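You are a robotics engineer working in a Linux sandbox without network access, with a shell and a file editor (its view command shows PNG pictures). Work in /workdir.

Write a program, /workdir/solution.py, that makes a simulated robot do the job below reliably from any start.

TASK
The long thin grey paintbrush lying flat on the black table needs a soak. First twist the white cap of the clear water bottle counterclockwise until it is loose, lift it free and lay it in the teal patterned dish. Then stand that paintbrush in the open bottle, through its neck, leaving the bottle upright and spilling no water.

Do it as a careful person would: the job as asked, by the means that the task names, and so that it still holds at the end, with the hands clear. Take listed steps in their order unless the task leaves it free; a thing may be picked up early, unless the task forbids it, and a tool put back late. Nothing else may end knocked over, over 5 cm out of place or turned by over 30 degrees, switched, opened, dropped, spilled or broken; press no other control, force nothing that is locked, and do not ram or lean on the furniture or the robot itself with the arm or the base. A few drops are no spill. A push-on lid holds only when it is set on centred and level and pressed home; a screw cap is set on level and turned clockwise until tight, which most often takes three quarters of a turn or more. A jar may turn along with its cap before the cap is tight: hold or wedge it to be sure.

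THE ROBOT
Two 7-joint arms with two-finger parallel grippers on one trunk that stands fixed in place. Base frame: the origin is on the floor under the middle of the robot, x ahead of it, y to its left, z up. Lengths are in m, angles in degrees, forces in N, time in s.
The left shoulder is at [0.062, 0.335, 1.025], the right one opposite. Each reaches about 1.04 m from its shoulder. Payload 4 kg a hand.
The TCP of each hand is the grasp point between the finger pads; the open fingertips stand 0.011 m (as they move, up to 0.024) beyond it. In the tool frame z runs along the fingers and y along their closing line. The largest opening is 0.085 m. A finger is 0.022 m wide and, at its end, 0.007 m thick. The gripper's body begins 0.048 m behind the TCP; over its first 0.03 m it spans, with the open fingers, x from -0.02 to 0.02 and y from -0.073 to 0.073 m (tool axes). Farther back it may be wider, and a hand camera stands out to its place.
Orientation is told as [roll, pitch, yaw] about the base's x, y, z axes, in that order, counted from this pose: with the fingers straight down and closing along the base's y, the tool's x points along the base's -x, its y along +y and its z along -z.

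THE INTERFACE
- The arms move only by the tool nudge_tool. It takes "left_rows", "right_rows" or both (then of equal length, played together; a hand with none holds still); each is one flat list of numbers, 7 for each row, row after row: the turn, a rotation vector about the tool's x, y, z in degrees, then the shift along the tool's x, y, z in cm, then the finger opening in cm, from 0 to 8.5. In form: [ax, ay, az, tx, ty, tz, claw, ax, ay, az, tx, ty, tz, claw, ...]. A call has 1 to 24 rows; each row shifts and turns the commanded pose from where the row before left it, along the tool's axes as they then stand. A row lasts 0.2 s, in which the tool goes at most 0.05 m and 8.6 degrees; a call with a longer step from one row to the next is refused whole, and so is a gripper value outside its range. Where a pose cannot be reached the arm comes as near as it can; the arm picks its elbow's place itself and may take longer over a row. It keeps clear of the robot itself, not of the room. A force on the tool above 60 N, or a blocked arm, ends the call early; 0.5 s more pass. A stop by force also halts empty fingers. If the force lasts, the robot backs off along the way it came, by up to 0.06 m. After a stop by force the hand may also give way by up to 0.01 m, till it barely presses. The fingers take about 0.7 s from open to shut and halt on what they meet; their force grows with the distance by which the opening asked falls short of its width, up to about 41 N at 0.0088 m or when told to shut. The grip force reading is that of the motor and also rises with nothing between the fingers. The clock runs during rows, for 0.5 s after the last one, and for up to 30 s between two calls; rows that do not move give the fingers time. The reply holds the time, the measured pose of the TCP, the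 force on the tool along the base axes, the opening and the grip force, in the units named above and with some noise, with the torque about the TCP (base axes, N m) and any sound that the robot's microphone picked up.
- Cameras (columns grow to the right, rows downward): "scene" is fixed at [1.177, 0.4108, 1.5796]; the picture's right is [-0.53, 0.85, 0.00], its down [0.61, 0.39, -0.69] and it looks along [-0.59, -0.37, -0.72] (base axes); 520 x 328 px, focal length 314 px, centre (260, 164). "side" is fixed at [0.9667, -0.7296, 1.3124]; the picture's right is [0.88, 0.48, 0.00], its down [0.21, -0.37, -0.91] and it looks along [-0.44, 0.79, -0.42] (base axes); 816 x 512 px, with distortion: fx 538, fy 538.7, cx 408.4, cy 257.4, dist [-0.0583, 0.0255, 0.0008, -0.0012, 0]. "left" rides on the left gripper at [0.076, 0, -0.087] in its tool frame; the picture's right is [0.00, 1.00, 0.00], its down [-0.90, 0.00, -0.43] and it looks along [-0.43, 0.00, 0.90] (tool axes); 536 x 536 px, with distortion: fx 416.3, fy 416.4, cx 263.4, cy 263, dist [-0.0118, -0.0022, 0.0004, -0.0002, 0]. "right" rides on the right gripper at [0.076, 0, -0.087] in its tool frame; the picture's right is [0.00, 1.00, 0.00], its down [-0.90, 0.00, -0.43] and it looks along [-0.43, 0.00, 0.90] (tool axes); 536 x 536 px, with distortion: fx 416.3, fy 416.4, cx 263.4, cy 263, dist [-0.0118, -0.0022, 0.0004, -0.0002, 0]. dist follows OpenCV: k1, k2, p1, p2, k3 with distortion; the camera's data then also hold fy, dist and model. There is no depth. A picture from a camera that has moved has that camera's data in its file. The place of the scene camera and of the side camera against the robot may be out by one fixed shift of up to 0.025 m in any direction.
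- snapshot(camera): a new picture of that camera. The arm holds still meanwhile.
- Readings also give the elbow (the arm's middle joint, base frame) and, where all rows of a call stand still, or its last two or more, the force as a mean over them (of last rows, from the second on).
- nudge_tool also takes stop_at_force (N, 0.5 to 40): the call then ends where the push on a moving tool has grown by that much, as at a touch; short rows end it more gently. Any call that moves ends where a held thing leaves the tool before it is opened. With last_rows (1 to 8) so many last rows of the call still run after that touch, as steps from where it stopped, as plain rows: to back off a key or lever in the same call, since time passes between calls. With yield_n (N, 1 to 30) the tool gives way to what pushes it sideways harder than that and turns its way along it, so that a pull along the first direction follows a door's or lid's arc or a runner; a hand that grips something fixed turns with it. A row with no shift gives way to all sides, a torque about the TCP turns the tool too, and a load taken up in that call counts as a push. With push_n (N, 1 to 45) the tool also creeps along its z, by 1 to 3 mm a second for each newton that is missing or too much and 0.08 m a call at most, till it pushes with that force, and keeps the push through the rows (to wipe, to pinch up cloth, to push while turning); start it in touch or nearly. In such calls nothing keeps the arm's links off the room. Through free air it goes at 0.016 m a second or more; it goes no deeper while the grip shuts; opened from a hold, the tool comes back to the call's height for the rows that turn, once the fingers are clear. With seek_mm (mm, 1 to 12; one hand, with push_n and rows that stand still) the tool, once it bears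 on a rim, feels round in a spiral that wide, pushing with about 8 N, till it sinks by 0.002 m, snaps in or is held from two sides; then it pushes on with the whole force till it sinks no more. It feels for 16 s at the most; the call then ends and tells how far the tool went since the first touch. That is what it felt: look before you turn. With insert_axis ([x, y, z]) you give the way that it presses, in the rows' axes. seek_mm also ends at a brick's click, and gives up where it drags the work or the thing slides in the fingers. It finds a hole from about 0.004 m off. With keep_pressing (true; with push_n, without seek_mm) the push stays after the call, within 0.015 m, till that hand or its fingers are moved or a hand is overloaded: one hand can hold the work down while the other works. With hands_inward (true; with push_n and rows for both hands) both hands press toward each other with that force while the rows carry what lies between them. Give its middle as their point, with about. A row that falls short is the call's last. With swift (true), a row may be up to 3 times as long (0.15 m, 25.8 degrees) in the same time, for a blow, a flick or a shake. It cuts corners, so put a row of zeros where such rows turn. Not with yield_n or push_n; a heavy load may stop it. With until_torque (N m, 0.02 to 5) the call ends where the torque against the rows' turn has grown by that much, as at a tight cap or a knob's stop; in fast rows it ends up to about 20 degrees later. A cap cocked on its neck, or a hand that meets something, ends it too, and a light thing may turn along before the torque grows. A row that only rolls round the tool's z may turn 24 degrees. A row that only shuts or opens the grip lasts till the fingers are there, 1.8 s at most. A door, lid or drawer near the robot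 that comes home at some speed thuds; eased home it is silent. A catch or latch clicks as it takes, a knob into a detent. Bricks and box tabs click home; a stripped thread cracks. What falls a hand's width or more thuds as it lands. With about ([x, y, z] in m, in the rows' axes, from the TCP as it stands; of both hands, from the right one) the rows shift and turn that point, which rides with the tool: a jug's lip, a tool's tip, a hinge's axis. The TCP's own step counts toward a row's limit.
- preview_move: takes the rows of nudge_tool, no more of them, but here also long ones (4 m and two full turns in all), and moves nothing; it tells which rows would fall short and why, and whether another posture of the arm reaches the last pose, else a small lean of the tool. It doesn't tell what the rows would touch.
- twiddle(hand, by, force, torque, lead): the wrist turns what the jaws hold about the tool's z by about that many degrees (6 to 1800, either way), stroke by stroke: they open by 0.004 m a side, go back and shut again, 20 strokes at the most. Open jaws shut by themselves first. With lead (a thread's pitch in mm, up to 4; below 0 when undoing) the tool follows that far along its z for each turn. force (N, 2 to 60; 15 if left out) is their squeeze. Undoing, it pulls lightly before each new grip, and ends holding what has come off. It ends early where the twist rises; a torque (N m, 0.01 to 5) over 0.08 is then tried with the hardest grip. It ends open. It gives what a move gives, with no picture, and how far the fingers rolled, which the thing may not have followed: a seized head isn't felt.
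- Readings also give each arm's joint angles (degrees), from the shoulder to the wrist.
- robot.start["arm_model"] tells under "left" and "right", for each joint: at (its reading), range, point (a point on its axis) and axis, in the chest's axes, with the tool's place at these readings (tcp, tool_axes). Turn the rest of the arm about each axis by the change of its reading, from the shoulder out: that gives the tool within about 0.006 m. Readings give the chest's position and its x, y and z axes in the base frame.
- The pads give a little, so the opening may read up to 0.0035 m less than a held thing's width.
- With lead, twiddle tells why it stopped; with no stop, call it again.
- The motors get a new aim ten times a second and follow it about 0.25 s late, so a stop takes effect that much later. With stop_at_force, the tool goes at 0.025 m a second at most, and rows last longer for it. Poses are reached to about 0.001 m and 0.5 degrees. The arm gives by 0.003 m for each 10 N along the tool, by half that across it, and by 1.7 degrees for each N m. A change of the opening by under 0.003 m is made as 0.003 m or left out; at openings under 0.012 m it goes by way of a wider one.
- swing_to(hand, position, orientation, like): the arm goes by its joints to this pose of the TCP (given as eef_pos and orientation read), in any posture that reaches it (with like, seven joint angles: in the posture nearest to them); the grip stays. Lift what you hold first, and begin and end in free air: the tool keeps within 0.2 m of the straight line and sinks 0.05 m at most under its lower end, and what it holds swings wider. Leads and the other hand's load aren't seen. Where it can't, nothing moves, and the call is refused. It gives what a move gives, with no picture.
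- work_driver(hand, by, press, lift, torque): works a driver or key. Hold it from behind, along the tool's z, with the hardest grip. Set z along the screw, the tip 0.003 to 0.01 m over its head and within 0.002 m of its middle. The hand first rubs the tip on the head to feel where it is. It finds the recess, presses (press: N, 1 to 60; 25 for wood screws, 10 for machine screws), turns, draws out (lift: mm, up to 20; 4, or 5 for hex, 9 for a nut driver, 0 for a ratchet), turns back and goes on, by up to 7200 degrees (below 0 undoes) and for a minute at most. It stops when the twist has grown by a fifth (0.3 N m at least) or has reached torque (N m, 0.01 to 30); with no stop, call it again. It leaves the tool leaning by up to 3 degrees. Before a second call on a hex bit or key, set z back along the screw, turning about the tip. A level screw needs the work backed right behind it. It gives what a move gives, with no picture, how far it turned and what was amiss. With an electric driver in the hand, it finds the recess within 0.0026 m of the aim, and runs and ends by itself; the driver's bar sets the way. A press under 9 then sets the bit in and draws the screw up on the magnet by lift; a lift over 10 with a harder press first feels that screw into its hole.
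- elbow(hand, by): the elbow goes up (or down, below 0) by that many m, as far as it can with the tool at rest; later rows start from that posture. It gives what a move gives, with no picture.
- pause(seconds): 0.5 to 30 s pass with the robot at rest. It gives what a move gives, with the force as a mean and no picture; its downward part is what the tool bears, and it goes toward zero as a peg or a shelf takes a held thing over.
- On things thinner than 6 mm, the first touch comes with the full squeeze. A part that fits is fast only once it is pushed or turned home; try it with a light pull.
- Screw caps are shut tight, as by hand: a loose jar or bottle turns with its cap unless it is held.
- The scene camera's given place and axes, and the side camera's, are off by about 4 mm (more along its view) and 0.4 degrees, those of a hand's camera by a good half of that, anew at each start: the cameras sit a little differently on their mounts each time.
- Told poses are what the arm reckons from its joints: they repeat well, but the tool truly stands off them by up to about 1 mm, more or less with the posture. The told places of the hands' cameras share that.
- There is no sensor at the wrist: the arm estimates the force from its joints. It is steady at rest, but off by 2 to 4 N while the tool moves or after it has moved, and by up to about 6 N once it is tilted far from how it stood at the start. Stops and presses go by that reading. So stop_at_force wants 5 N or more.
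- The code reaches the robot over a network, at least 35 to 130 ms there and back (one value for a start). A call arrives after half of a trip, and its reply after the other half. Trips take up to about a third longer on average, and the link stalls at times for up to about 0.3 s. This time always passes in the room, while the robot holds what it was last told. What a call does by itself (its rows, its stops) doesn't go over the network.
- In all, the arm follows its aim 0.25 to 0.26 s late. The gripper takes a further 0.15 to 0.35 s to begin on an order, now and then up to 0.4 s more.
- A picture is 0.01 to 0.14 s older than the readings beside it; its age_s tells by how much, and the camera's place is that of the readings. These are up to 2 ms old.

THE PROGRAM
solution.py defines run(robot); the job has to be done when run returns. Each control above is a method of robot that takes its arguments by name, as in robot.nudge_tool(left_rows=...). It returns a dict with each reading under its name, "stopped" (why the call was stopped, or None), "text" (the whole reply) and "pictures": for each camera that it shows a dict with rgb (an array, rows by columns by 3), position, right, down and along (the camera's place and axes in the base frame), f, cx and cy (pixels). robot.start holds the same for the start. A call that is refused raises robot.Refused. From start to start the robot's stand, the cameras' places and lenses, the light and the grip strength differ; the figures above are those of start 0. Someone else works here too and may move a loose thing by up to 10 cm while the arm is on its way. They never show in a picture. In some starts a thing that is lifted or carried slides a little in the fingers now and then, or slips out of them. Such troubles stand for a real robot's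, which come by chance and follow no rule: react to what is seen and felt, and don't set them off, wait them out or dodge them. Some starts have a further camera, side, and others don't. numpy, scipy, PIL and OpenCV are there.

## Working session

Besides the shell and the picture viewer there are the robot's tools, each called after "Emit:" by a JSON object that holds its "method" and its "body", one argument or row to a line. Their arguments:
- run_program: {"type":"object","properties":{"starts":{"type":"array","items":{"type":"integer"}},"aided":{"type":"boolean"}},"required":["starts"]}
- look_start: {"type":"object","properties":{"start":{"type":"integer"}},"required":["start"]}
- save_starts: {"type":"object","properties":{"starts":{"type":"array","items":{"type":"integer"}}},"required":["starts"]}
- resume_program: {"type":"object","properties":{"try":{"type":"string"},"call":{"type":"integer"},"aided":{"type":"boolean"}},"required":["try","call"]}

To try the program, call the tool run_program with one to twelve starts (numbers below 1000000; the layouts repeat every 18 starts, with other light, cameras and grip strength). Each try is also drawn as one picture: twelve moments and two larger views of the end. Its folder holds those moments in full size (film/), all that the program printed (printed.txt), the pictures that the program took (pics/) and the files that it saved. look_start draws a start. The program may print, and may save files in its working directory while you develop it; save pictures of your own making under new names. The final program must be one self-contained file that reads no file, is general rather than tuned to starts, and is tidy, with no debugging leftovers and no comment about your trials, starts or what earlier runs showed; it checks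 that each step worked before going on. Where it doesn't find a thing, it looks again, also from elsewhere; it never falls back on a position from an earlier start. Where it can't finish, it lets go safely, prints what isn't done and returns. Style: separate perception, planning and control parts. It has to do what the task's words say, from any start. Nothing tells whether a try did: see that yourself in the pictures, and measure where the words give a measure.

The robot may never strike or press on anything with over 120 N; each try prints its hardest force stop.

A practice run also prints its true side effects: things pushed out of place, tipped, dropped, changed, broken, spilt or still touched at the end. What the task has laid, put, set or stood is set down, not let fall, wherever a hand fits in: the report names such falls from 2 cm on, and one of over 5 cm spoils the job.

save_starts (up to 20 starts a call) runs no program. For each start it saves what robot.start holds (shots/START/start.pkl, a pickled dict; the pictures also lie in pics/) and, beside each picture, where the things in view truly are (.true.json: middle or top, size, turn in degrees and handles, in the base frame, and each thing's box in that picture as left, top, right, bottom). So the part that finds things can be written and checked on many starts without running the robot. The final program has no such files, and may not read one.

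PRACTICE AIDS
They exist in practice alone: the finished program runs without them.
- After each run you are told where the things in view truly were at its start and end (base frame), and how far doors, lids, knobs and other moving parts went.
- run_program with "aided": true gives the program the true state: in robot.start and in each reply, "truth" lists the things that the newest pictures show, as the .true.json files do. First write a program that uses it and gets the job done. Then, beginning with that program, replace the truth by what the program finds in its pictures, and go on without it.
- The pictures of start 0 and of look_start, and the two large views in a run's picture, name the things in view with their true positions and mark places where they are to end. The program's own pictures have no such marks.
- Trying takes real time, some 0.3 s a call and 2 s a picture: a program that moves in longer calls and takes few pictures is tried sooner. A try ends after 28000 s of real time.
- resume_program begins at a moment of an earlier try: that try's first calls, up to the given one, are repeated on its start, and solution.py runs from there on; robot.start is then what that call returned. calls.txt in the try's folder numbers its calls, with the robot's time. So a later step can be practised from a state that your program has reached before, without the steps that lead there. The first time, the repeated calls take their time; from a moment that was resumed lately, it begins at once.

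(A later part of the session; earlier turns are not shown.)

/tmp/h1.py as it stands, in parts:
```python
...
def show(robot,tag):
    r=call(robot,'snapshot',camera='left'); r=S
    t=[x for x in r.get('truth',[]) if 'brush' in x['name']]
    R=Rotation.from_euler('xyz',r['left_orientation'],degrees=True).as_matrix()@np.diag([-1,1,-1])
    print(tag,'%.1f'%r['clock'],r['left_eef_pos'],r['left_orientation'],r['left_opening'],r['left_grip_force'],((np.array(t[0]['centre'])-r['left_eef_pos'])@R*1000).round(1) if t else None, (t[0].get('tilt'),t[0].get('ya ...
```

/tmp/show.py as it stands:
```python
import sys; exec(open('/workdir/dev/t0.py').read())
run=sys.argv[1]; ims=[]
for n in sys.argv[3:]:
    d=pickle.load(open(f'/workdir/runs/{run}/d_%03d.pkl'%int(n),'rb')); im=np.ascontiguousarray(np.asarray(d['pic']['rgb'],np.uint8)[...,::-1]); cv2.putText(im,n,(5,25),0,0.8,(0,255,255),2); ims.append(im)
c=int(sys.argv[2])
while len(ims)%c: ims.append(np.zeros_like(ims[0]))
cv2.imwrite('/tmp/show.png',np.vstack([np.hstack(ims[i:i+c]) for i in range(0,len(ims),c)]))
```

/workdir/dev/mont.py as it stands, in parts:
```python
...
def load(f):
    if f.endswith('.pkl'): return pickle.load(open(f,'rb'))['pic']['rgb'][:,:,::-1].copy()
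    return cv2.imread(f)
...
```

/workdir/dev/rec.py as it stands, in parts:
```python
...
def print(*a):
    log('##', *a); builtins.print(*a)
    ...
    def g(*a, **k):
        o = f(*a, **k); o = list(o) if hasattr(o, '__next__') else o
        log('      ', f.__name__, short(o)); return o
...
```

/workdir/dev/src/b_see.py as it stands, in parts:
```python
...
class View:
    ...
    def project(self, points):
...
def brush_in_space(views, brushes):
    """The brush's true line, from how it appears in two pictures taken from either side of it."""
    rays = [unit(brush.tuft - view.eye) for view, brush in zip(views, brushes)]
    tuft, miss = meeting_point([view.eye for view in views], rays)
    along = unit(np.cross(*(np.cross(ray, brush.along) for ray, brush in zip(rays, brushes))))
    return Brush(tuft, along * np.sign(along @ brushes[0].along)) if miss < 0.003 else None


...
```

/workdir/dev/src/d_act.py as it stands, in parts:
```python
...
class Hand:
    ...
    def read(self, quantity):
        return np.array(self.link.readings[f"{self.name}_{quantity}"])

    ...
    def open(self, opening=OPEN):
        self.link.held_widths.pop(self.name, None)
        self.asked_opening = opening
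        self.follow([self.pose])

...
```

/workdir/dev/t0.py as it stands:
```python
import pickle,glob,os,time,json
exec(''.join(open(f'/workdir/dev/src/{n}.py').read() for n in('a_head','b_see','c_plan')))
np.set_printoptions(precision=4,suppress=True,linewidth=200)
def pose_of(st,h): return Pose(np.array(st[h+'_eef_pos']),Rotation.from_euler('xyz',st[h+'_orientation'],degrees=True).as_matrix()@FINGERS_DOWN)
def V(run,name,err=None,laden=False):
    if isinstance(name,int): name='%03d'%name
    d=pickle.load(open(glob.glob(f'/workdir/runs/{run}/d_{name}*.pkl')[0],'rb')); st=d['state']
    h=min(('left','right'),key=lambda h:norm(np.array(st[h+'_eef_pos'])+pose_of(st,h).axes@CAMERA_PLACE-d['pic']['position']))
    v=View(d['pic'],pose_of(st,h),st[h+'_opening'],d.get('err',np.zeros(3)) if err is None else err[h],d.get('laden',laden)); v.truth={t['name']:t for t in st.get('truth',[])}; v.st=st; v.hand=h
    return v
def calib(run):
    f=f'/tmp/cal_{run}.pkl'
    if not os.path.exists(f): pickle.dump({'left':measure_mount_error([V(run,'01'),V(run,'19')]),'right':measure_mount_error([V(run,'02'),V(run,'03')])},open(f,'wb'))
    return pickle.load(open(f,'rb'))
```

```bash
cd /workdir; grep -n "##\|cap_near\|spot_caps\|pic \|measure_mount" runs/013_start13/log.txt | cut -c1-160 | head -34; python3 /tmp/show.py 013_start13 3 2 5 6 7 8 9; grep -n "lift_brush\|##\|brush_grasp\|overrun\|find_brush\|grip_brush nudge l [6-9]" runs/013_start22/log.txt | sed 's/ F \[.*T \[[^]]*\]//; s/Lz [0-9.]*//' | cut -c1-250
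```

```text
1:   pic 1 left 
3:   pic 2 left 
4:       measure_mount_error [-0.0012 -0.0007  0.0049]
5:   pic 3 right 
7:   pic 4 right 
8:       measure_mount_error [ 0.0003 -0.0005 -0.0049]
10:   pic 5 right locate_bottle>search>look_from
11:       spot_caps ([ 0.9912 -0.2176  0.8771] [ 0.6518 -0.0841  1.0932])
13:   pic 6 right locate_bottle>cap_from_above>look_from
14:       cap_near None
16:   pic 7 right locate_bottle>search>look_from
17:       spot_caps ([ 0.9255 -0.0067  0.9957] [0.8105 0.2622 0.9565] [ 0.7269 -0.0687  1.0697])
19:   pic 8 right locate_bottle>cap_from_above>look_from
20:       cap_near None
22:   pic 9 right locate_bottle>cap_from_above>look_from
23:       cap_near None
25:   pic 10 right locate_bottle>search>look_from
26:       spot_caps ([ 0.6612 -0.3113  1.0466])
28:   pic 11 right locate_bottle>cap_from_above>look_from
29:       cap_near None
31:   pic 12 right locate_bottle>search>look_from
32:       spot_caps ([ 0.8472 -0.4977  0.9763] [ 1.0871 -0.2097  0.8778] [ 0.8315 -0.4765  0.9613])
34:   pic 13 right locate_bottle>cap_from_above>look_from
35:       cap_near None
37:   pic 14 right locate_bottle>cap_from_above>look_from
38:       cap_near None
40:   pic 15 right locate_bottle>search>look_from
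41:       spot_caps ([0.7772 0.2286 0.9002] [ 0.7595 -0.0995  1.0696] [0.965  0.1239 1.0394])
43:   pic 16 right locate_bottle>cap_from_above>look_from
44:       cap_near None
46:   pic 17 right locate_bottle>cap_from_above>look_from
47:       cap_near [ 0.759  -0.1243  1.0985]
49:   pic 18 right locate_bottle>cap_from_above>look_from
50:       cap_near None
95:       find_brush ([0.8313 0.3231 0.7445] [-1.     -0.0016  0.    ])
100:       find_brush ([0.831  0.3212 0.7445] [-1.      0.0023  0.    ])
101:       find_brush ([0.8313 0.322  0.7445] [-1.      0.0029  0.    ])
103:       brush_grasp (left ([0.6531 0.3221 0.763 ] [[ 1.     -0.0026  0.    ] [-0.0026 -1.      0.    ] [ 0.      0.     -1.    ]]) ([0.     0.     0.0185] [1. 0. 0.] 0.1880) -57.7904 [0.7411 0.3218 0.7445])
108:       handle_overrun 0.0010
110:88 155 pick_up_brush>grip_brush nudge l 8 [0.6523, 0.3219, 0.7638] 0.0239 q [-16  61 -36  72  37  59 -24]  stopped in row 8 (left hand): the force on the tool changed by as much as was asked; the c
112:90 158 lift_brush nudge l 24 [0.6569, 0.3238, 0.8183] 0.0 q [-20  55 -38  73  31  59 -26]  stopped in row 6 (left hand): the held thing left the tool; the commanded pose is now the 
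113:## Trouble: what the left hand held has slipped out.
133:       find_brush ([0.8257 0.3247 0.7445] [-0.9999 -0.015   0.    ])
138:       find_brush ([0.8259 0.3229 0.7445] [-1.     -0.0074  0.    ])
139:       find_brush ([0.8259 0.3233 0.7445] [-1.     -0.0091  0.    ])
141:       brush_grasp (left ([0.6479 0.3217 0.763 ] [[ 1.      0.0082  0.    ] [ 0.0082 -1.      0.    ] [ 0.      0.     -1.    ]]) ([0.     0.     0.0185] [ 1. -0.  0.] 0.1880) -57.7938 [0.7359 0.3224 0.7445])
146:       handle_overrun 0.0020
148:114 195 pick_up_brush>grip_brush nudge l 7 [0.6462, 0.3217, 0.7638] 0.0239 q [-14  58 -30  74  31  56 -22]  stopped in row 7 (left hand): the force on the tool changed by as much as was asked; the c
150:116 198 lift_brush nudge l 24 [0.6533, 0.3243, 0.8176] 0.0 q [-19  53 -32  76  24  54 -25]  stopped in row 7 (left hand): the held thing left the tool; the commanded pose is now the 
151:## Trouble: what the left hand held has slipped out.
171:       find_brush ([0.8198 0.3278 0.7445] [-0.9997 -0.0262  0.    ])
176:       find_brush ([0.82   0.3261 0.7445] [-0.9997 -0.0228  0.    ])
177:       find_brush ([0.8203 0.3258 0.7445] [-0.9998 -0.0202  0.    ])
179:       brush_grasp (left ([0.6422 0.3221 0.763 ] [[ 0.9998  0.0215  0.    ] [ 0.0215 -0.9998  0.    ] [ 0.      0.     -1.    ]]) ([0.     0.     0.0185] [1. 0. 0.] 0.1880) -57.8002 [0.7302 0.324  0.7445])
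184:       handle_overrun 0.0050
186:140 232 pick_up_brush>grip_brush nudge l 7 [0.6379, 0.3218, 0.7637] 0.0239 q [-13  57 -28  76  29  54 -22]  stopped in row 7 (left hand): the force on the tool changed by as much as was asked; the c
188:142 239 lift_brush nudge l 24 [0.6909, 0.3339, 0.9253] 0.0088 q [-52  62 -54  84 -19  39 -41]  
189:143 242 lift_brush nudge l 24 [0.7237, 0.2829, 1.0051] 0.0 q [-54  79 -67  84 -43  39 -55]  stopped in row 15 (left hand): the held thing left the tool; the commanded pose is now the
190:## Trouble: what the left hand held has slipped out.
209:       find_brush ([0.7335 0.3024 0.7445] [ 0.4202 -0.9074  0.    ])
214:       find_brush ([0.7335 0.303  0.7445] [ 0.4184 -0.9082  0.    ])
215:       find_brush ([0.7321 0.3028 0.7445] [ 0.4212 -0.9069  0.    ])
217:       brush_grasp (left ([0.8071 0.1424 0.7653] [[-0.3945  0.9076  0.1436] [ 0.8529  0.4198 -0.3104] [-0.342   0.     -0.9397]]) ([0.006 0.    0.02 ] [ 0.9397  0.     -0.342 ] 0.1880) -57.8112 [0.7706 0.2212 0.7445])
222:       handle_overrun None
227:       find_brush ([0.7354 0.3006 0.7445] [ 0.4102 -0.912   0.    ])
232:       find_brush ([0.7352 0.301  0.7445] [ 0.4124 -0.911   0.    ])
233:       find_brush ([0.7325 0.3022 0.7445] [ 0.4209 -0.9071  0.    ])
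235:       brush_grasp (left ([0.8075 0.1408 0.7653] [[-0.3915  0.9091  0.1425] [ 0.8543  0.4166 -0.3109] [-0.342  -0.     -0.9397]]) ([0.006 0.    0.02 ] [ 0.9397  0.     -0.342 ] 0.1880) -57.8112 [0.7713 0.2198 0.7445])
240:       handle_overrun None
243:## Trouble: the left hand did not get where it was sent.
262:       find_brush ([0.7329 0.3035 0.7445] [ 0.4195 -0.9078  0.    ])
267:       find_brush ([0.7329 0.3028 0.7445] [ 0.4185 -0.9082  0.    ])
268:       find_brush ([0.732  0.3025 0.7445] [ 0.423  -0.9061  0.    ])
270:       brush_grasp (left ([0.8069 0.1422 0.7653] [[-0.3954  0.9072  0.1439] [ 0.8525  0.4207 -0.3103] [-0.342   0.     -0.9397]]) ([0.006 0.    0.02 ] [ 0.9397 -0.     -0.342 ] 0.1880) -57.8127 [0.7703 0.221  0.7445])
275:       handle_overrun None
280:       find_brush ([0.7328 0.3032 0.7445] [ 0.4215 -0.9068  0.    ])
285:       find_brush ([0.7334 0.3027 0.7445] [ 0.4185 -0.9082  0.    ])
286:       find_brush ([0.7323 0.302  0.7445] [ 0.4202 -0.9074  0.    ])
288:       brush_grasp (left ([0.807  0.1418 0.7653] [[-0.3941  0.9078  0.1434] [ 0.8531  0.4194 -0.3105] [-0.342   0.     -0.9397]]) ([0.006 0.    0.02 ] [ 0.9397 -0.     -0.342 ] 0.1880) -57.8127 [0.7706 0.2206 0.7445])
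293:       handle_overrun None
295:213 366 pick_up_brush>grip_brush nudge l 7 [0.808, 0.1412, 0.7663] 0.0245 q [-164  -79 -127   28  -71   78 -104]  stopped in row 7 (left hand): the force on the tool changed by as much as was asked; the c
297:## Trouble: the left hand cannot bring the brush to the bottle.
317:       find_brush ([0.7331 0.3034 0.7445] [ 0.4195 -0.9078  0.    ])
322:       find_brush ([0.7336 0.3031 0.7445] [ 0.4157 -0.9095  0.    ])
323:       find_brush ([0.7325 0.3028 0.7445] [ 0.4175 -0.9087  0.    ])
325:       brush_grasp (left ([0.8013 0.1499 0.7645] [[-0.3965  0.9056  0.1504] [ 0.9016  0.415  -0.1221] [-0.173   0.0872 -0.9811]]) ([0.003  0.     0.0198] [ 0.9848  0.     -0.1736] 0.1780) -57.8003 [0.7705 0.2212 0.7445])
330:       handle_overrun -0.0090
332:238 410 pick_up_brush>grip_brush nudge l 7 [0.7974, 0.1578, 0.7669] 0.0236 q [-159  -78 -123   32  -64   76 -107]  stopped in row 7 (left hand): the force on the tool changed by as much as was asked; the c
334:## Trouble: the left hand cannot bring the brush to the bottle.
354:       find_brush ([0.7351 0.3037 0.7445] [ 0.399  -0.9169  0.    ])
359:       find_brush ([0.7351 0.3037 0.7445] [ 0.3978 -0.9175  0.    ])
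360:       find_brush ([0.7341 0.3037 0.7445] [ 0.4026 -0.9154  0.    ])
362:       brush_grasp (left ([0.8001 0.1494 0.7645] [[-0.3802  0.9129  0.1481] [ 0.9086  0.3987 -0.1248] [-0.173   0.0872 -0.9811]]) ([0.003  0.     0.0198] [ 0.9848  0.     -0.1736] 0.1780) -57.7856 [0.7706 0.2212 0.7445])
367:       handle_overrun -0.0080
369:263 449 pick_up_brush>grip_brush nudge l 7 [0.7971, 0.1563, 0.767] 0.0239 q [-159  -78 -123   32  -64   76 -106]  stopped in row 7 (left hand): the force on the tool changed by as much as was asked; the c
371:## Trouble: the left hand cannot bring the brush to the bottle.
377:## Not done: stand the brush in the bottle.
```

View /tmp/show.png

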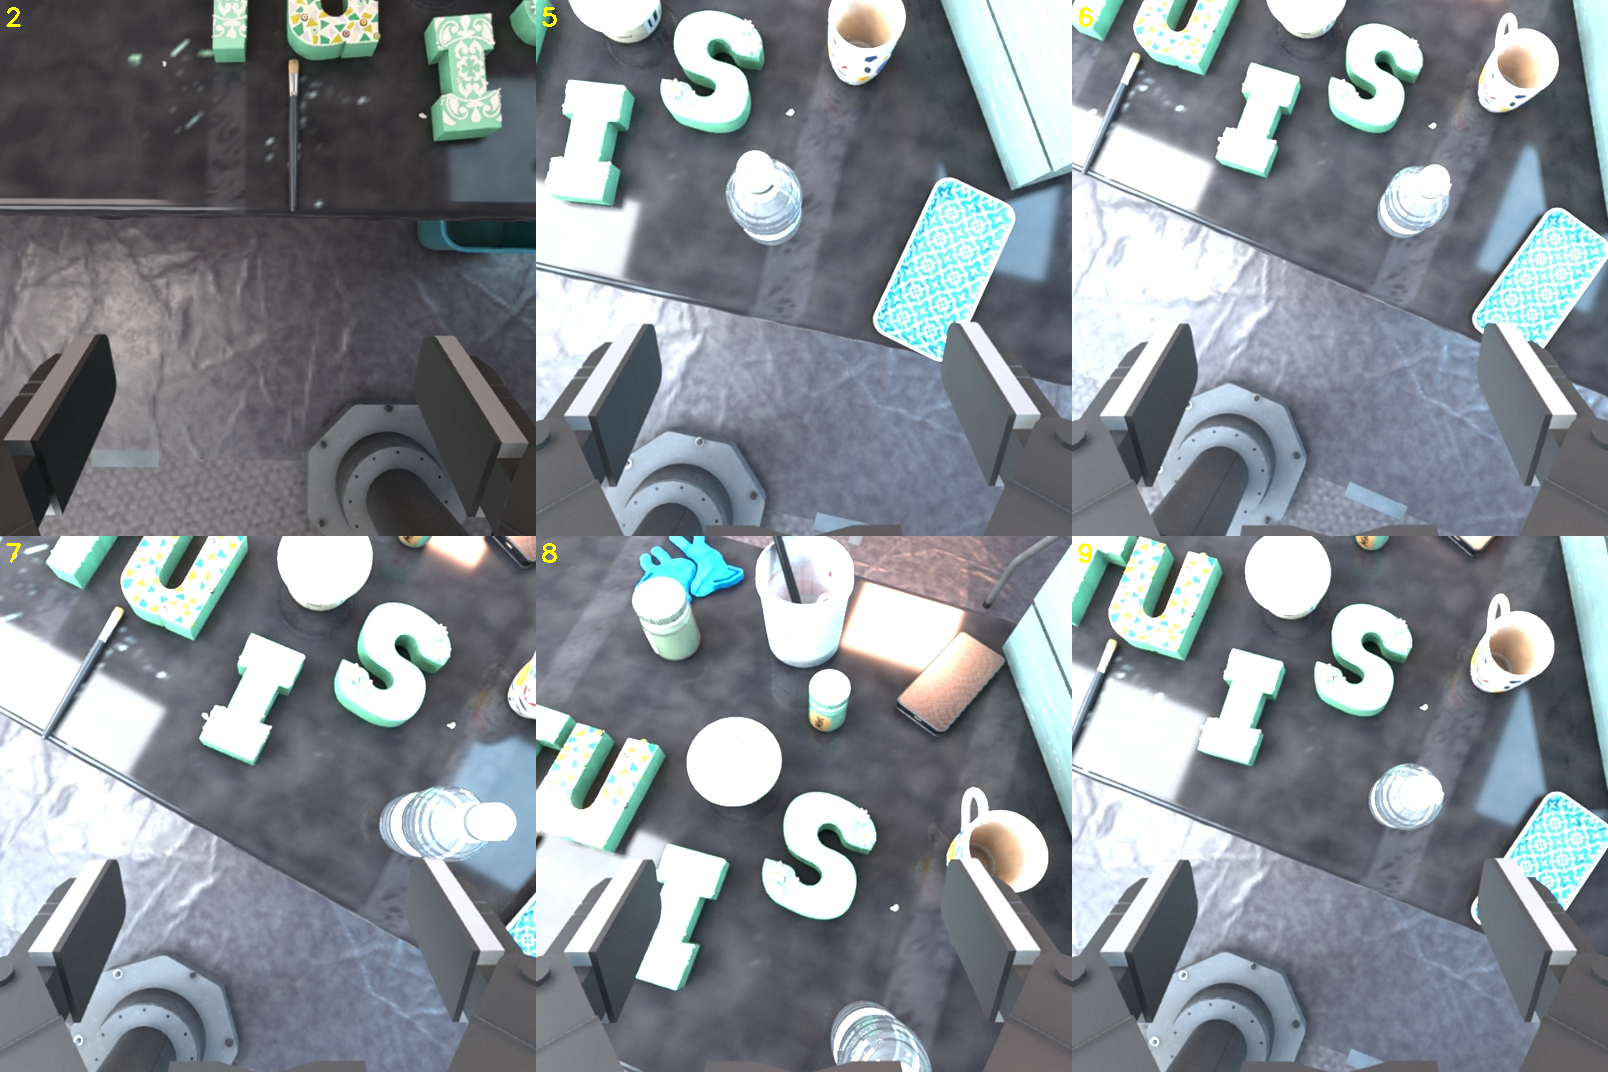

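```bash
cd /workdir; cat > /tmp/z.py <<'EOF'
exec(open('/workdir/dev/t0.py').read())
ims=[]
for n in (5,6,7,9,17,18):
    v=V('013_start13',n); c=v.project(np.array([0.77,-0.14,0.953])).astype(int); print(n,c,v.white,v.eye)
    raw=np.asarray(pickle.load(open('/workdir/runs/013_start13/d_%03d.pkl'%n,'rb'))['pic']['rgb'],np.uint8)
    raw=cv2.copyMakeBorder(raw,60,60,60,60,0); c=np.clip(c,0,535)+60
    a=raw[c[1]-50:c[1]+50,c[0]-50:c[0]+50]
    b=np.clip((a.astype(float)-200)*4.6,0,255).astype(np.uint8)
    ims.append(cv2.resize(np.ascontiguousarray(np.vstack([a,b])[...,::-1]),None,fx=2.7,fy=2.7,interpolation=cv2.INTER_NEAREST))
cv2.imwrite('/tmp/show.png',np.hstack(ims))
EOF
python3 /tmp/z.py; cp /tmp/show.png /tmp/s1.png; grep -n "pic " runs/013_start22/log.txt | sed -n '30,45p' | cut -c1-100 | tr '\n' ';'; sed -n 190,246p runs/013_start22/log.txt | grep " l " | sed 's/ F \[.*T \[[^]]*\]//; s/Lz [0-9.]*//' | cut -c1-170
```

```text
5 [220 168] 254.97937 [ 0.6787 -0.1951  1.2731]
6 [364 178] 254.98843 [ 0.6378 -0.0893  1.3562]
7 [497 285] 254.9901 [0.677  0.0108 1.2731]
9 [355 252] 254.9848 [ 0.7125 -0.0719  1.3323]
17 [309 270] 254.98953 [ 0.7465 -0.1056  1.3316]
18 [289 262] 254.98642 [ 0.7503 -0.1252  1.281 ]
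162:   pic 30 right brush_is_in_bottle>look_from;166:   pic 31 right locate_bottle>open_neck_near>look_from;170:   pic 32 left pick_up_brush>locate_brush>search>look_from;173:   pic 33 left pick_up_brush>locate_brush>measure_brush>look_from;175:   pic 34 left pick_up_brush>locate_brush>measure_brush>look_from;183:   pic 35 left pick_up_brush;196:   pic 36 right brush_is_in_bottle>look_from;200:   pic 37 right brush_is_in_bottle>look_from;204:   pic 38 right locate_bottle>open_neck_near>look_from;208:   pic 39 left pick_up_brush>locate_brush>search>look_from;211:   pic 40 left pick_up_brush>locate_brush>measure_brush>look_from;213:   pic 41 left pick_up_brush>locate_brush>measure_brush>look_from;221:   pic 42 left pick_up_brush;226:   pic 43 left pick_up_brush>locate_brush>search>look_from;229:   pic 44 left pick_up_brush>locate_brush>measure_brush>look_from;231:   pic 45 left pick_up_brush>locate_brush>measure_brush>look_from;145 244 let_go nudge l 1 [0.7237, 0.2828, 1.0052] 0.0556 q [-54  79 -67  84 -43  39 -55]  
146 246 let_go nudge l 1 [0.7237, 0.2828, 1.0052] 0.0851 q [-54  79 -67  84 -43  39 -55]  
147 251 let_go>rest>travel nudge l 24 [0.5119, 0.3553, 1.155] 0.0851 q [-98   5 -96  95   4  56   1]  
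155 265 pick_up_brush>locate_brush>search>look_from>travel nudge l 6 [0.6604, 0.1998, 1.1549] 0.0851 q [-20  30 -60  68  37  67 -22]  
157 267 pick_up_brush>locate_brush>measure_brush>look_from>travel nudge l 5 [0.622, 0.2131, 0.9927] 0.0851 q [-22  30 -52  96  44  43 -39]  
159 268 pick_up_brush>locate_brush>measure_brush>look_from>travel nudge l 3 [0.7241, 0.2594, 0.9927] 0.0851 q [-22  43 -52  76  46  51 -26]  
161 273 pick_up_brush>travel nudge l 19 [0.7724, 0.216, 0.9867] 0.0851 q [  -5   60  -33   28   11   85 -125]  
162 275 pick_up_brush nudge l 1 [0.7723, 0.2153, 0.9865] 0.0236 q [  -5   60  -33   28   11   85 -125]  
163 278 pick_up_brush nudge l 10 [0.8025, 0.155, 0.8006] 0.0236 q [   0   73  -30   32   13   66 -126]  
165 280 pick_up_brush>withdraw nudge l 10 [0.7733, 0.2162, 0.9866] 0.0236 q [  -5   60  -33   27   12   85 -124]  
166 282 pick_up_brush nudge l 1 [0.7738, 0.2164, 0.9863] 0.0851 q [  -5   60  -33   26   12   86 -124]  
167 287 pick_up_brush>locate_brush>search>look_from>travel nudge l 20 [0.6604, 0.1994, 1.1547] 0.0851 q [-19  30 -58  68  36  67 -22]  
169 289 pick_up_brush>locate_brush>measure_brush>look_from>travel nudge l 5 [0.623, 0.2114, 0.9931] 0.0851 q [-22  30 -52  96  45  42 -39]  
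171 290 pick_up_brush>locate_brush>measure_brush>look_from>travel nudge l 3 [0.7247, 0.2577, 0.9905] 0.0851 q [-20  42 -50  76  44  50 -25]  
173 295 pick_up_brush>travel nudge l 19 [0.774, 0.2144, 0.9874] 0.0851 q [  -4   60  -31   26   10   86 -124]  
174 296 pick_up_brush nudge l 1 [0.7739, 0.2143, 0.9881] 0.0239 q [  -4   60  -31   26   10   86 -124]  
175 299 pick_up_brush nudge l 10 [0.8017, 0.1515, 0.7993] 0.0239 q [   0   73  -29   33   12   66 -125]  
177 301 pick_up_brush>grip_brush nudge l 3 [0.8095, 0.1424, 0.79] 0.0245 q [   2   76  -29   28   11   67 -124]  
178 302 pick_up_brush>grip_brush nudge l 1 [0.8099, 0.1422, 0.7898] 0.0248 q [   2   76  -29   28   11   67 -125]  
180 306 let_go>withdraw nudge l 11 [0.7771, 0.2051, 0.9704] 0.0239 q [  -3   62  -30   26   10   85 -124]  
181 308 let_go nudge l 1 [0.7767, 0.2047, 0.9706] 0.0851 q [  -3   61  -30   26   10   84 -125]  
```

View /tmp/s1.png

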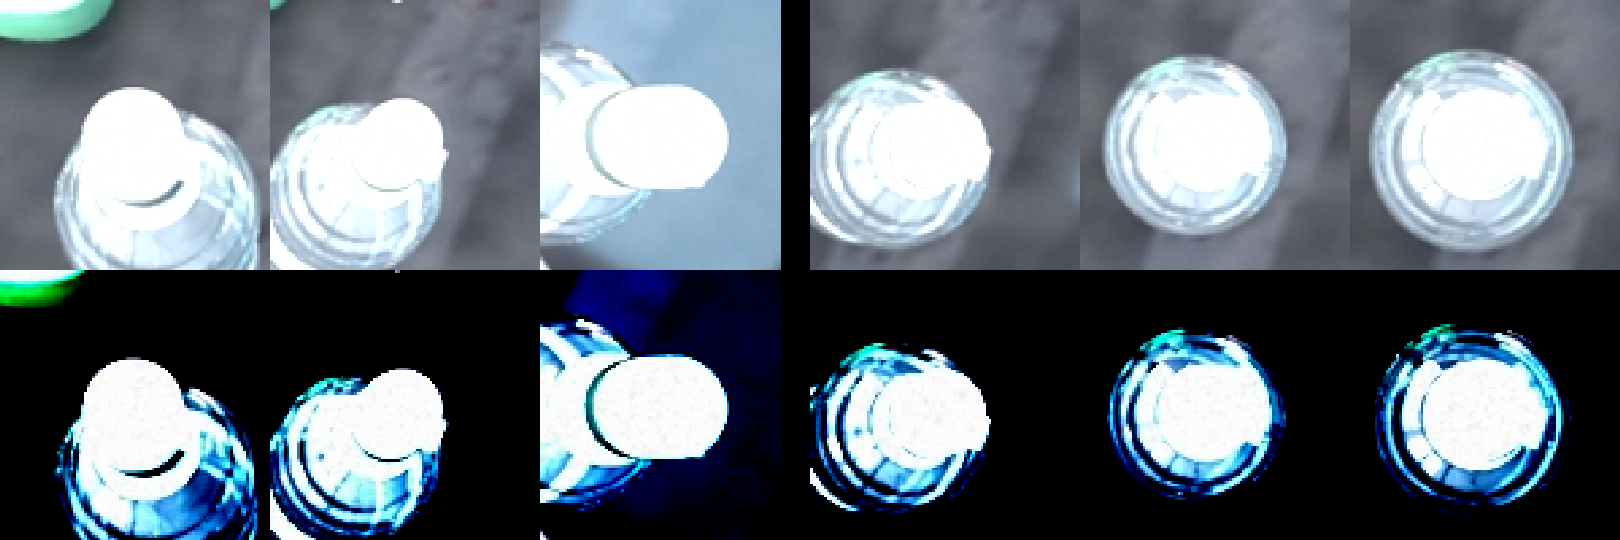

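Emit:
{"method": "save_starts", "body": {
  "starts": [18,19,20,21,22,23,24,25,26,27,28,29,30,31,32,33,34,35,36,37]
}}

```text
shots/18: start.pkl, pics/000_scene.true.json, pics/000_right.true.json, pics/000_left.true.json, pics/000_side.true.json
shots/19: start.pkl, pics/000_scene.true.json, pics/000_right.true.json, pics/000_left.true.json, pics/000_side.true.json
shots/20: start.pkl, pics/000_scene.true.json, pics/000_right.true.json, pics/000_left.true.json, pics/000_side.true.json
shots/21: start.pkl, pics/000_scene.true.json, pics/000_right.true.json, pics/000_left.true.json, pics/000_side.true.json
shots/22: start.pkl, pics/000_scene.true.json, pics/000_right.true.json, pics/000_left.true.json, pics/000_side.true.json
shots/23: start.pkl, pics/000_scene.true.json, pics/000_right.true.json, pics/000_left.true.json, pics/000_side.true.json
shots/24: start.pkl, pics/000_scene.true.json, pics/000_right.true.json, pics/000_left.true.json, pics/000_side.true.json
shots/25: start.pkl, pics/000_scene.true.json, pics/000_right.true.json, pics/000_left.true.json, pics/000_side.true.json
shots/26: start.pkl, pics/000_scene.true.json, pics/000_right.true.json, pics/000_left.true.json, pics/000_side.true.json
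shots/27: start.pkl, pics/000_scene.true.json, pics/000_right.true.json, pics/000_left.true.json, pics/000_side.true.json
shots/28: start.pkl, pics/000_scene.true.json, pics/000_right.true.json, pics/000_left.true.json, pics/000_side.true.json
shots/29: start.pkl, pics/000_scene.true.json, pics/000_right.true.json, pics/000_left.true.json, pics/000_side.true.json
shots/30: start.pkl, pics/000_scene.true.json, pics/000_right.true.json, pics/000_left.true.json, pics/000_side.true.json
shots/31: start.pkl, pics/000_scene.true.json, pics/000_right.true.json, pics/000_left.true.json, pics/000_side.true.json
shots/32: start.pkl, pics/000_scene.true.json, pics/000_right.true.json, pics/000_left.true.json, pics/000_side.true.json
shots/33: start.pkl, pics/000_scene.true.json, pics/000_right.true.json, pics/000_left.true.json, pics/000_side.true.json
shots/34: start.pkl, pics/000_scene.true.json, pics/000_right.true.json, pics/000_left.true.json, pics/000_side.true.json
shots/35: start.pkl, pics/000_scene.true.json, pics/000_right.true.json, pics/000_left.true.json, pics/000_side.true.json
shots/36: start.pkl, pics/000_scene.true.json, pics/000_right.true.json, pics/000_left.true.json, pics/000_side.true.json
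shots/37: start.pkl, pics/000_scene.true.json, pics/000_right.true.json, pics/000_left.true.json, pics/000_side.true.json
```

Emit:
{"method": "save_starts", "body": {
  "starts": [38,39,40,41,42,43,44,45,46,47,48,49,50,51,52,53,54,55,56,57]
}}

```text
shots/38: start.pkl, pics/000_scene.true.json, pics/000_right.true.json, pics/000_left.true.json, pics/000_side.true.json
shots/39: start.pkl, pics/000_scene.true.json, pics/000_right.true.json, pics/000_left.true.json, pics/000_side.true.json
shots/40: start.pkl, pics/000_scene.true.json, pics/000_right.true.json, pics/000_left.true.json, pics/000_side.true.json
shots/41: start.pkl, pics/000_scene.true.json, pics/000_right.true.json, pics/000_left.true.json, pics/000_side.true.json
shots/42: start.pkl, pics/000_scene.true.json, pics/000_right.true.json, pics/000_left.true.json, pics/000_side.true.json
shots/43: start.pkl, pics/000_scene.true.json, pics/000_right.true.json, pics/000_left.true.json, pics/000_side.true.json
shots/44: start.pkl, pics/000_scene.true.json, pics/000_right.true.json, pics/000_left.true.json, pics/000_side.true.json
shots/45: start.pkl, pics/000_scene.true.json, pics/000_right.true.json, pics/000_left.true.json, pics/000_side.true.json
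shots/46: start.pkl, pics/000_scene.true.json, pics/000_right.true.json, pics/000_left.true.json, pics/000_side.true.json
shots/47: start.pkl, pics/000_scene.true.json, pics/000_right.true.json, pics/000_left.true.json, pics/000_side.true.json
shots/48: start.pkl, pics/000_scene.true.json, pics/000_right.true.json, pics/000_left.true.json, pics/000_side.true.json
shots/49: start.pkl, pics/000_scene.true.json, pics/000_right.true.json, pics/000_left.true.json, pics/000_side.true.json
shots/50: start.pkl, pics/000_scene.true.json, pics/000_right.true.json, pics/000_left.true.json, pics/000_side.true.json
shots/51: start.pkl, pics/000_scene.true.json, pics/000_right.true.json, pics/000_left.true.json, pics/000_side.true.json
shots/52: start.pkl, pics/000_scene.true.json, pics/000_right.true.json, pics/000_left.true.json, pics/000_side.true.json
shots/53: start.pkl, pics/000_scene.true.json, pics/000_right.true.json, pics/000_left.true.json, pics/000_side.true.json
shots/54: start.pkl, pics/000_scene.true.json, pics/000_right.true.json, pics/000_left.true.json, pics/000_side.true.json
shots/55: start.pkl, pics/000_scene.true.json, pics/000_right.true.json, pics/000_left.true.json, pics/000_side.true.json
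shots/56: start.pkl, pics/000_scene.true.json, pics/000_right.true.json, pics/000_left.true.json, pics/000_side.true.json
shots/57: start.pkl, pics/000_scene.true.json, pics/000_right.true.json, pics/000_left.true.json, pics/000_side.true.json
```

Emit:
{"method": "save_starts", "body": {
  "starts": [58,59,60,61,62,63,64,65,66,67,68,69,70,71,72,73,74,75,76,77]
}}

```text
shots/58: start.pkl, pics/000_scene.true.json, pics/000_right.true.json, pics/000_left.true.json, pics/000_side.true.json
shots/59: start.pkl, pics/000_scene.true.json, pics/000_right.true.json, pics/000_left.true.json, pics/000_side.true.json
shots/60: start.pkl, pics/000_scene.true.json, pics/000_right.true.json, pics/000_left.true.json, pics/000_side.true.json
shots/61: start.pkl, pics/000_scene.true.json, pics/000_right.true.json, pics/000_left.true.json, pics/000_side.true.json
shots/62: start.pkl, pics/000_scene.true.json, pics/000_right.true.json, pics/000_left.true.json, pics/000_side.true.json
shots/63: start.pkl, pics/000_scene.true.json, pics/000_right.true.json, pics/000_left.true.json, pics/000_side.true.json
shots/64: start.pkl, pics/000_scene.true.json, pics/000_right.true.json, pics/000_left.true.json, pics/000_side.true.json
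shots/65: start.pkl, pics/000_scene.true.json, pics/000_right.true.json, pics/000_left.true.json, pics/000_side.true.json
shots/66: start.pkl, pics/000_scene.true.json, pics/000_right.true.json, pics/000_left.true.json, pics/000_side.true.json
shots/67: start.pkl, pics/000_scene.true.json, pics/000_right.true.json, pics/000_left.true.json, pics/000_side.true.json
shots/68: start.pkl, pics/000_scene.true.json, pics/000_right.true.json, pics/000_left.true.json, pics/000_side.true.json
shots/69: start.pkl, pics/000_scene.true.json, pics/000_right.true.json, pics/000_left.true.json, pics/000_side.true.json
shots/70: start.pkl, pics/000_scene.true.json, pics/000_right.true.json, pics/000_left.true.json, pics/000_side.true.json
shots/71: start.pkl, pics/000_scene.true.json, pics/000_right.true.json, pics/000_left.true.json, pics/000_side.true.json
shots/72: start.pkl, pics/000_scene.true.json, pics/000_right.true.json, pics/000_left.true.json, pics/000_side.true.json
shots/73: start.pkl, pics/000_scene.true.json, pics/000_right.true.json, pics/000_left.true.json, pics/000_side.true.json
shots/74: start.pkl, pics/000_scene.true.json, pics/000_right.true.json, pics/000_left.true.json, pics/000_side.true.json
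shots/75: start.pkl, pics/000_scene.true.json, pics/000_right.true.json, pics/000_left.true.json, pics/000_side.true.json
shots/76: start.pkl, pics/000_scene.true.json, pics/000_right.true.json, pics/000_left.true.json, pics/000_side.true.json
shots/77: start.pkl, pics/000_scene.true.json, pics/000_right.true.json, pics/000_left.true.json, pics/000_side.true.json
```

Emit:
{"method": "save_starts", "body": {
  "starts": [78,79,80,81,82,83,84,85,86,87,88,89,90,91,92,93,94,95,96,97]
}}

```text
shots/78: start.pkl, pics/000_scene.true.json, pics/000_right.true.json, pics/000_left.true.json, pics/000_side.true.json
shots/79: start.pkl, pics/000_scene.true.json, pics/000_right.true.json, pics/000_left.true.json, pics/000_side.true.json
shots/80: start.pkl, pics/000_scene.true.json, pics/000_right.true.json, pics/000_left.true.json, pics/000_side.true.json
shots/81: start.pkl, pics/000_scene.true.json, pics/000_right.true.json, pics/000_left.true.json, pics/000_side.true.json
shots/82: start.pkl, pics/000_scene.true.json, pics/000_right.true.json, pics/000_left.true.json, pics/000_side.true.json
shots/83: start.pkl, pics/000_scene.true.json, pics/000_right.true.json, pics/000_left.true.json, pics/000_side.true.json
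shots/84: start.pkl, pics/000_scene.true.json, pics/000_right.true.json, pics/000_left.true.json, pics/000_side.true.json
shots/85: start.pkl, pics/000_scene.true.json, pics/000_right.true.json, pics/000_left.true.json, pics/000_side.true.json
shots/86: start.pkl, pics/000_scene.true.json, pics/000_right.true.json, pics/000_left.true.json, pics/000_side.true.json
shots/87: start.pkl, pics/000_scene.true.json, pics/000_right.true.json, pics/000_left.true.json, pics/000_side.true.json
shots/88: start.pkl, pics/000_scene.true.json, pics/000_right.true.json, pics/000_left.true.json, pics/000_side.true.json
shots/89: start.pkl, pics/000_scene.true.json, pics/000_right.true.json, pics/000_left.true.json, pics/000_side.true.json
shots/90: start.pkl, pics/000_scene.true.json, pics/000_right.true.json, pics/000_left.true.json, pics/000_side.true.json
shots/91: start.pkl, pics/000_scene.true.json, pics/000_right.true.json, pics/000_left.true.json, pics/000_side.true.json
shots/92: start.pkl, pics/000_scene.true.json, pics/000_right.true.json, pics/000_left.true.json, pics/000_side.true.json
shots/93: start.pkl, pics/000_scene.true.json, pics/000_right.true.json, pics/000_left.true.json, pics/000_side.true.json
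shots/94: start.pkl, pics/000_scene.true.json, pics/000_right.true.json, pics/000_left.true.json, pics/000_side.true.json
shots/95: start.pkl, pics/000_scene.true.json, pics/000_right.true.json, pics/000_left.true.json, pics/000_side.true.json
shots/96: start.pkl, pics/000_scene.true.json, pics/000_right.true.json, pics/000_left.true.json, pics/000_side.true.json
shots/97: start.pkl, pics/000_scene.true.json, pics/000_right.true.json, pics/000_left.true.json, pics/000_side.true.json
```

Emit:
{"method": "save_starts", "body": {
  "starts": [98,99,100,101,102,103,104,105,106,107,108,109,110,111,112,113,114,115,116,117]
}}

```text
shots/98: start.pkl, pics/000_scene.true.json, pics/000_right.true.json, pics/000_left.true.json, pics/000_side.true.json
shots/99: start.pkl, pics/000_scene.true.json, pics/000_right.true.json, pics/000_left.true.json, pics/000_side.true.json
shots/100: start.pkl, pics/000_scene.true.json, pics/000_right.true.json, pics/000_left.true.json, pics/000_side.true.json
shots/101: start.pkl, pics/000_scene.true.json, pics/000_right.true.json, pics/000_left.true.json, pics/000_side.true.json
shots/102: start.pkl, pics/000_scene.true.json, pics/000_right.true.json, pics/000_left.true.json, pics/000_side.true.json
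shots/103: start.pkl, pics/000_scene.true.json, pics/000_right.true.json, pics/000_left.true.json, pics/000_side.true.json
shots/104: start.pkl, pics/000_scene.true.json, pics/000_right.true.json, pics/000_left.true.json, pics/000_side.true.json
shots/105: start.pkl, pics/000_scene.true.json, pics/000_right.true.json, pics/000_left.true.json, pics/000_side.true.json
shots/106: start.pkl, pics/000_scene.true.json, pics/000_right.true.json, pics/000_left.true.json, pics/000_side.true.json
shots/107: start.pkl, pics/000_scene.true.json, pics/000_right.true.json, pics/000_left.true.json, pics/000_side.true.json
shots/108: start.pkl, pics/000_scene.true.json, pics/000_right.true.json, pics/000_left.true.json, pics/000_side.true.json
shots/109: start.pkl, pics/000_scene.true.json, pics/000_right.true.json, pics/000_left.true.json, pics/000_side.true.json
shots/110: start.pkl, pics/000_scene.true.json, pics/000_right.true.json, pics/000_left.true.json, pics/000_side.true.json
shots/111: start.pkl, pics/000_scene.true.json, pics/000_right.true.json, pics/000_left.true.json, pics/000_side.true.json
shots/112: start.pkl, pics/000_scene.true.json, pics/000_right.true.json, pics/000_left.true.json, pics/000_side.true.json
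shots/113: start.pkl, pics/000_scene.true.json, pics/000_right.true.json, pics/000_left.true.json, pics/000_side.true.json
shots/114: start.pkl, pics/000_scene.true.json, pics/000_right.true.json, pics/000_left.true.json, pics/000_side.true.json
shots/115: start.pkl, pics/000_scene.true.json, pics/000_right.true.json, pics/000_left.true.json, pics/000_side.true.json
shots/116: start.pkl, pics/000_scene.true.json, pics/000_right.true.json, pics/000_left.true.json, pics/000_side.true.json
shots/117: start.pkl, pics/000_scene.true.json, pics/000_right.true.json, pics/000_left.true.json, pics/000_side.true.json
```

```bash
cd /workdir; cat > /tmp/z.py <<'EOF'
exec(open('/workdir/dev/t0.py').read())
rows=[]
for s in range(118):
    st=pickle.load(open(f'/workdir/shots/{s}/start.pkl','rb')); r=[s]
    for h in('left','right'):
        im=np.asarray(st['pictures'][h]['rgb'],np.float32); g=im.mean(2)
        top=g[:300]; lap=cv2.GaussianBlur(g,(0,0),0.7); e=np.hypot(*np.gradient(lap)); e2=np.hypot(*np.gradient(cv2.GaussianBlur(g,(0,0),2.5)))
        noise=np.median(np.abs(g-cv2.medianBlur(g,3)))+np.mean(np.abs(g-cv2.medianBlur(g,3))[480:520,20:60])
        m=im.reshape(-1,3).mean(0)
        r+=[np.median(g),g.mean(),np.percentile(e,99.7)/np.percentile(e2,99.7),noise,m[0]/m[2],m[1]/(m[0]+m[2])*2]
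    rows.append(r)
R=np.array(rows); np.save('/tmp/cams.npy',R)
for j,n in enumerate('med mean sharp noise r/b g'.split()):
    for k,h in enumerate(('L','R')):
        c=R[:,1+6*k+j]; o=np.argsort(c)
        print(n,h,np.percentile(c,[0,5,25,50,75,95,100]).round(2),'low',o[:5],'high',o[::-1][:10])
print(R[13],R[3],R[1],sep='\n')
ims=[]
for s in list(np.argsort(R[:,8])[::-1][:8])+list(np.argsort(R[:,8])[:4])+list(np.argsort(R[:,2])[::-1][:4])+list(np.argsort(R[:,2])[:2]):
    st=pickle.load(open(f'/workdir/shots/{s}/start.pkl','rb')); h='right' if len(ims)<12 else 'left'
    im=cv2.resize(np.ascontiguousarray(np.asarray(st['pictures'][h]['rgb'],np.uint8)[...,::-1]),(268,268),interpolation=cv2.INTER_AREA); cv2.putText(im,f'{s}{h[0]}',(5,22),0,0.7,(0,255,255),2); ims.append(im)
cv2.imwrite('/tmp/show.png',np.vstack([np.hstack(ims[i:i+6]) for i in range(0,18,6)]))
EOF
python3 /tmp/z.py
```

```text
med L [ 64.67  69.67  79.33  83.67  89.25 100.58 110.67] low [95 67 14 64 51] high [  1  39   3  12 117  49  61  84  59  44]
med R [ 65.67  76.62  81.33  87.67  93.42 101.72 156.67] low [ 28 110  29  60 107] high [ 13 117 103  42  89  21  46  47  12  79]
mean L [ 75.    80.97  90.39  96.08 101.69 112.67 122.01] low [95 51 96 67 64] high [  1  39 117   3  12  49  79  59  61  44]
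mean R [ 74.02  84.5   89.44  96.45 101.73 110.35 160.27] low [ 28 110 107  29  60] high [ 13  89 117  46  21  42  47 103  39  79]
sharp L [1.9  1.97 2.17 2.32 2.47 2.6  2.7 ] low [111  48  91 114  33] high [100 105  26  25 116  49 101  42 112   7]
sharp R [2.01 2.08 2.27 2.41 2.55 2.72 2.79] low [  3  73  47  44 112] high [ 65  77  53 103  94  68  71  72  87  58]
noise L [0.68 0.76 0.99 1.49 1.96 2.6  3.06] low [ 6 95  4 61 81] high [ 86  43  49  29 115  72  50  68  11  87]
noise R [0.35 0.74 0.91 1.16 1.68 2.31 2.65] low [44 35 83 66 57] high [ 94  78  52  85  24  43   8  69  90 116]
r/b L [0.67 0.82 0.89 0.93 0.97 1.   1.14] low [18  2 65 55 11] high [ 10  80  31 103  36  28  54  64 104  77]
r/b R [0.6  0.8  0.86 0.88 0.92 0.96 1.02] low [82 99 53 34 50] high [  6  31  83  43  77  93 109  70 116  67]
g L [0.96 0.98 0.99 1.   1.01 1.02 1.03] low [ 62 112  80  45  10] high [ 81  57  18  90   2  70  85  51  55 111]
g R [0.97 0.99 1.   1.   1.01 1.02 1.04] low [ 24  54  93 117   6] high [ 56 109  14  95  41  39 101  10  74  87]
[ 13.      86.      97.1572   2.3014   0.8915   0.9774   0.9972 156.6667 160.2745   2.5092   1.025    0.8562   1.0009]
[  3.     104.6667 114.7578   2.4666   2.3192   0.9195   0.9998 100.3333 108.0809   2.005    0.7167   0.9039   1.013 ]
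[  1.     110.6667 122.0105   2.5451   2.4562   0.9625   0.9935  95.3333 104.4758   2.2998   0.9135   0.9158   1.0058]
```

View /tmp/show.png

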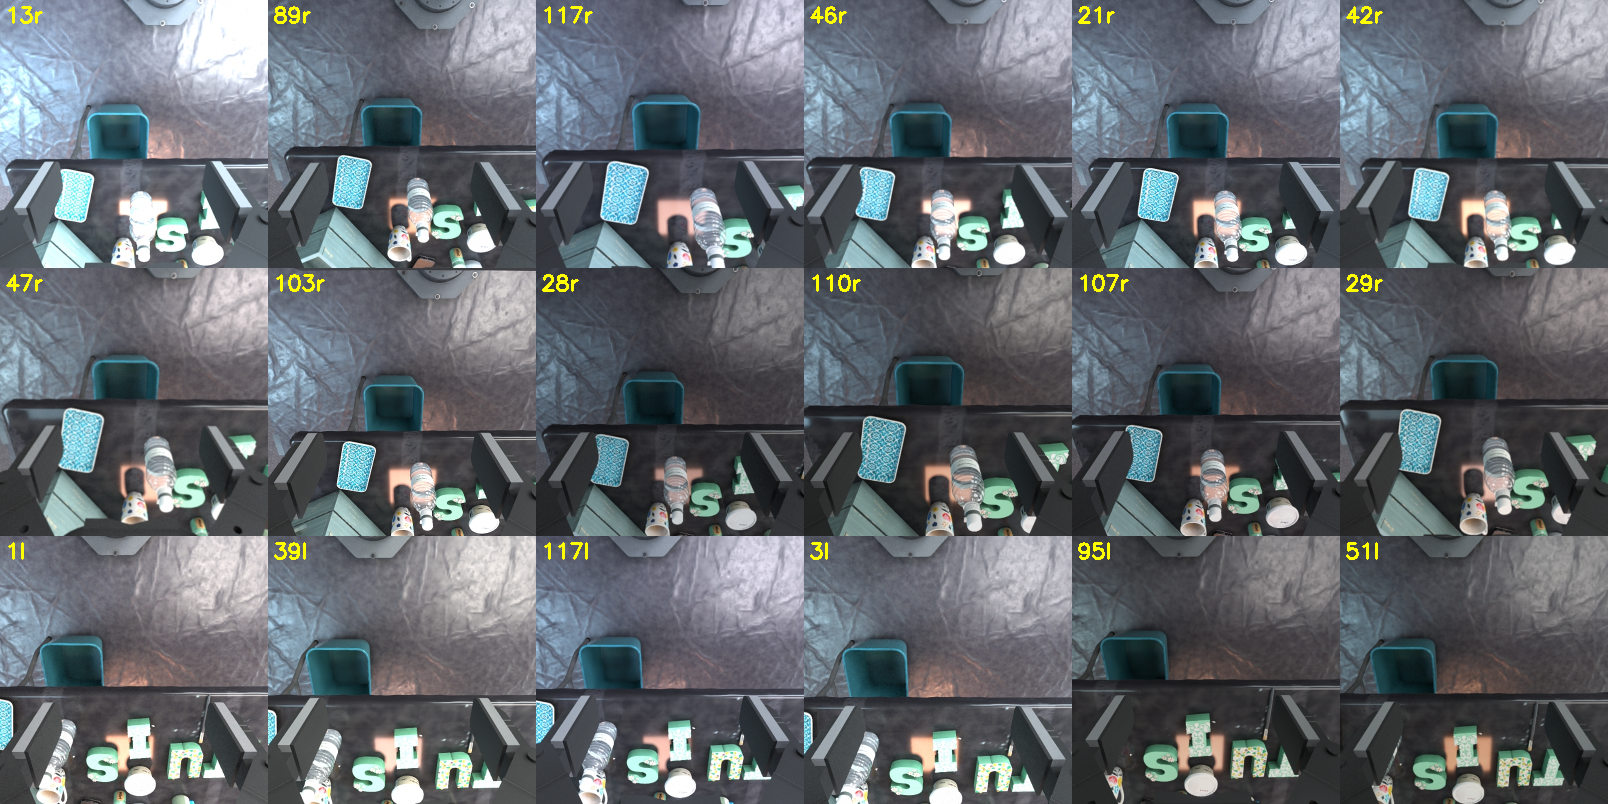

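```bash
cd /workdir; python3 /tmp/show.py 013_start22 3 39 41 42; sed -n 246,300p runs/013_start22/log.txt | grep " l " | sed 's/ F \[.*T \[[^]]*\]//; s/Lz [0-9.]*//; s/pick_up_brush/P/' | cut -c1-170; python3 -c "
import pickle;st=pickle.load(open('shots/0/start.pkl','rb'));print(st['arm_model']['left']['range'])"
```

```text
181 308 let_go nudge l 1 [0.7767, 0.2047, 0.9706] 0.0851 q [  -3   61  -30   26   10   84 -125]  
182 312 let_go>rest>travel nudge l 18 [0.513, 0.355, 1.1552] 0.0851 q [-97   4 -95  94   3  56   2]  
190 326 P>locate_brush>search>look_from>travel nudge l 6 [0.6603, 0.2, 1.1539] 0.0851 q [-136  -30 -118   67  -39   70   26]  
192 328 P>locate_brush>measure_brush>look_from>travel nudge l 5 [0.6231, 0.2145, 0.9923] 0.0851 q [-132  -31 -122   97  -47   44   38]  
194 329 P>locate_brush>measure_brush>look_from>travel nudge l 3 [0.7228, 0.2608, 0.9916] 0.0851 q [-150  -41 -128   76  -50   55   38]  
196 335 P>travel nudge l 19 [0.7725, 0.2142, 0.9869] 0.0851 q [-170  -62 -124   27  -68   97 -106]  
197 337 P nudge l 1 [0.7721, 0.2153, 0.9872] 0.0245 q [-170  -62 -123   28  -68   96 -105]  
198 339 P nudge l 10 [0.8011, 0.1536, 0.7998] 0.0245 q [-164  -75 -126   33  -71   80 -102]  
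200 342 P>withdraw nudge l 10 [0.7734, 0.2159, 0.9878] 0.0245 q [-170  -62 -125   26  -67   96 -106]  
201 344 P nudge l 1 [0.7734, 0.2161, 0.9866] 0.0851 q [-171  -62 -125   26  -67   97 -106]  
202 348 P>locate_brush>search>look_from>travel nudge l 20 [0.6598, 0.2, 1.1553] 0.0851 q [-137  -28 -120   68  -37   69   26]  
204 350 P>locate_brush>measure_brush>look_from>travel nudge l 5 [0.6221, 0.2143, 0.992] 0.0851 q [-133  -30 -124   96  -44   44   35]  
206 352 P>locate_brush>measure_brush>look_from>travel nudge l 3 [0.7232, 0.2588, 0.9931] 0.0851 q [-150  -41 -129   77  -48   53   38]  
208 358 P>travel nudge l 19 [0.7724, 0.2155, 0.9858] 0.0851 q [-170  -62 -124   27  -68   96 -106]  
209 360 P nudge l 1 [0.7728, 0.2159, 0.9863] 0.0245 q [-170  -62 -124   26  -68   97 -106]  
210 363 P nudge l 10 [0.8026, 0.1539, 0.8014] 0.0245 q [-164  -75 -127   32  -70   80 -103]  
212 364 P>grip_brush nudge l 3 [0.8056, 0.1419, 0.7783] 0.0245 q [-164  -78 -127   30  -71   78 -104]  
213 366 P>grip_brush nudge l 7 [0.808, 0.1412, 0.7663] 0.0245 q [-164  -79 -127   28  -71   78 -104]  stopped in row 7 (left hand): the force on the tool changed by as mu
214 368 P>grip_brush nudge l 1 [0.8076, 0.1419, 0.7665] 0.0085 q [-164  -79 -127   29  -71   78 -104]  
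216 369 let_go>put_brush_back nudge l 1 [0.8075, 0.1416, 0.7662] 0.0245 q [-164  -79 -127   29  -72   78 -104]  
217 372 let_go>withdraw nudge l 12 [0.7738, 0.2152, 0.9869] 0.0245 q [-170  -62 -123   25  -69   97 -106]  
[[-175.0, 175.0], [-126.0, 126.0], [-175.0, 175.0], [2.0, 145.0], [-175.0, 175.0], [-117.0, 117.0], [-175.0, 175.0]]
```

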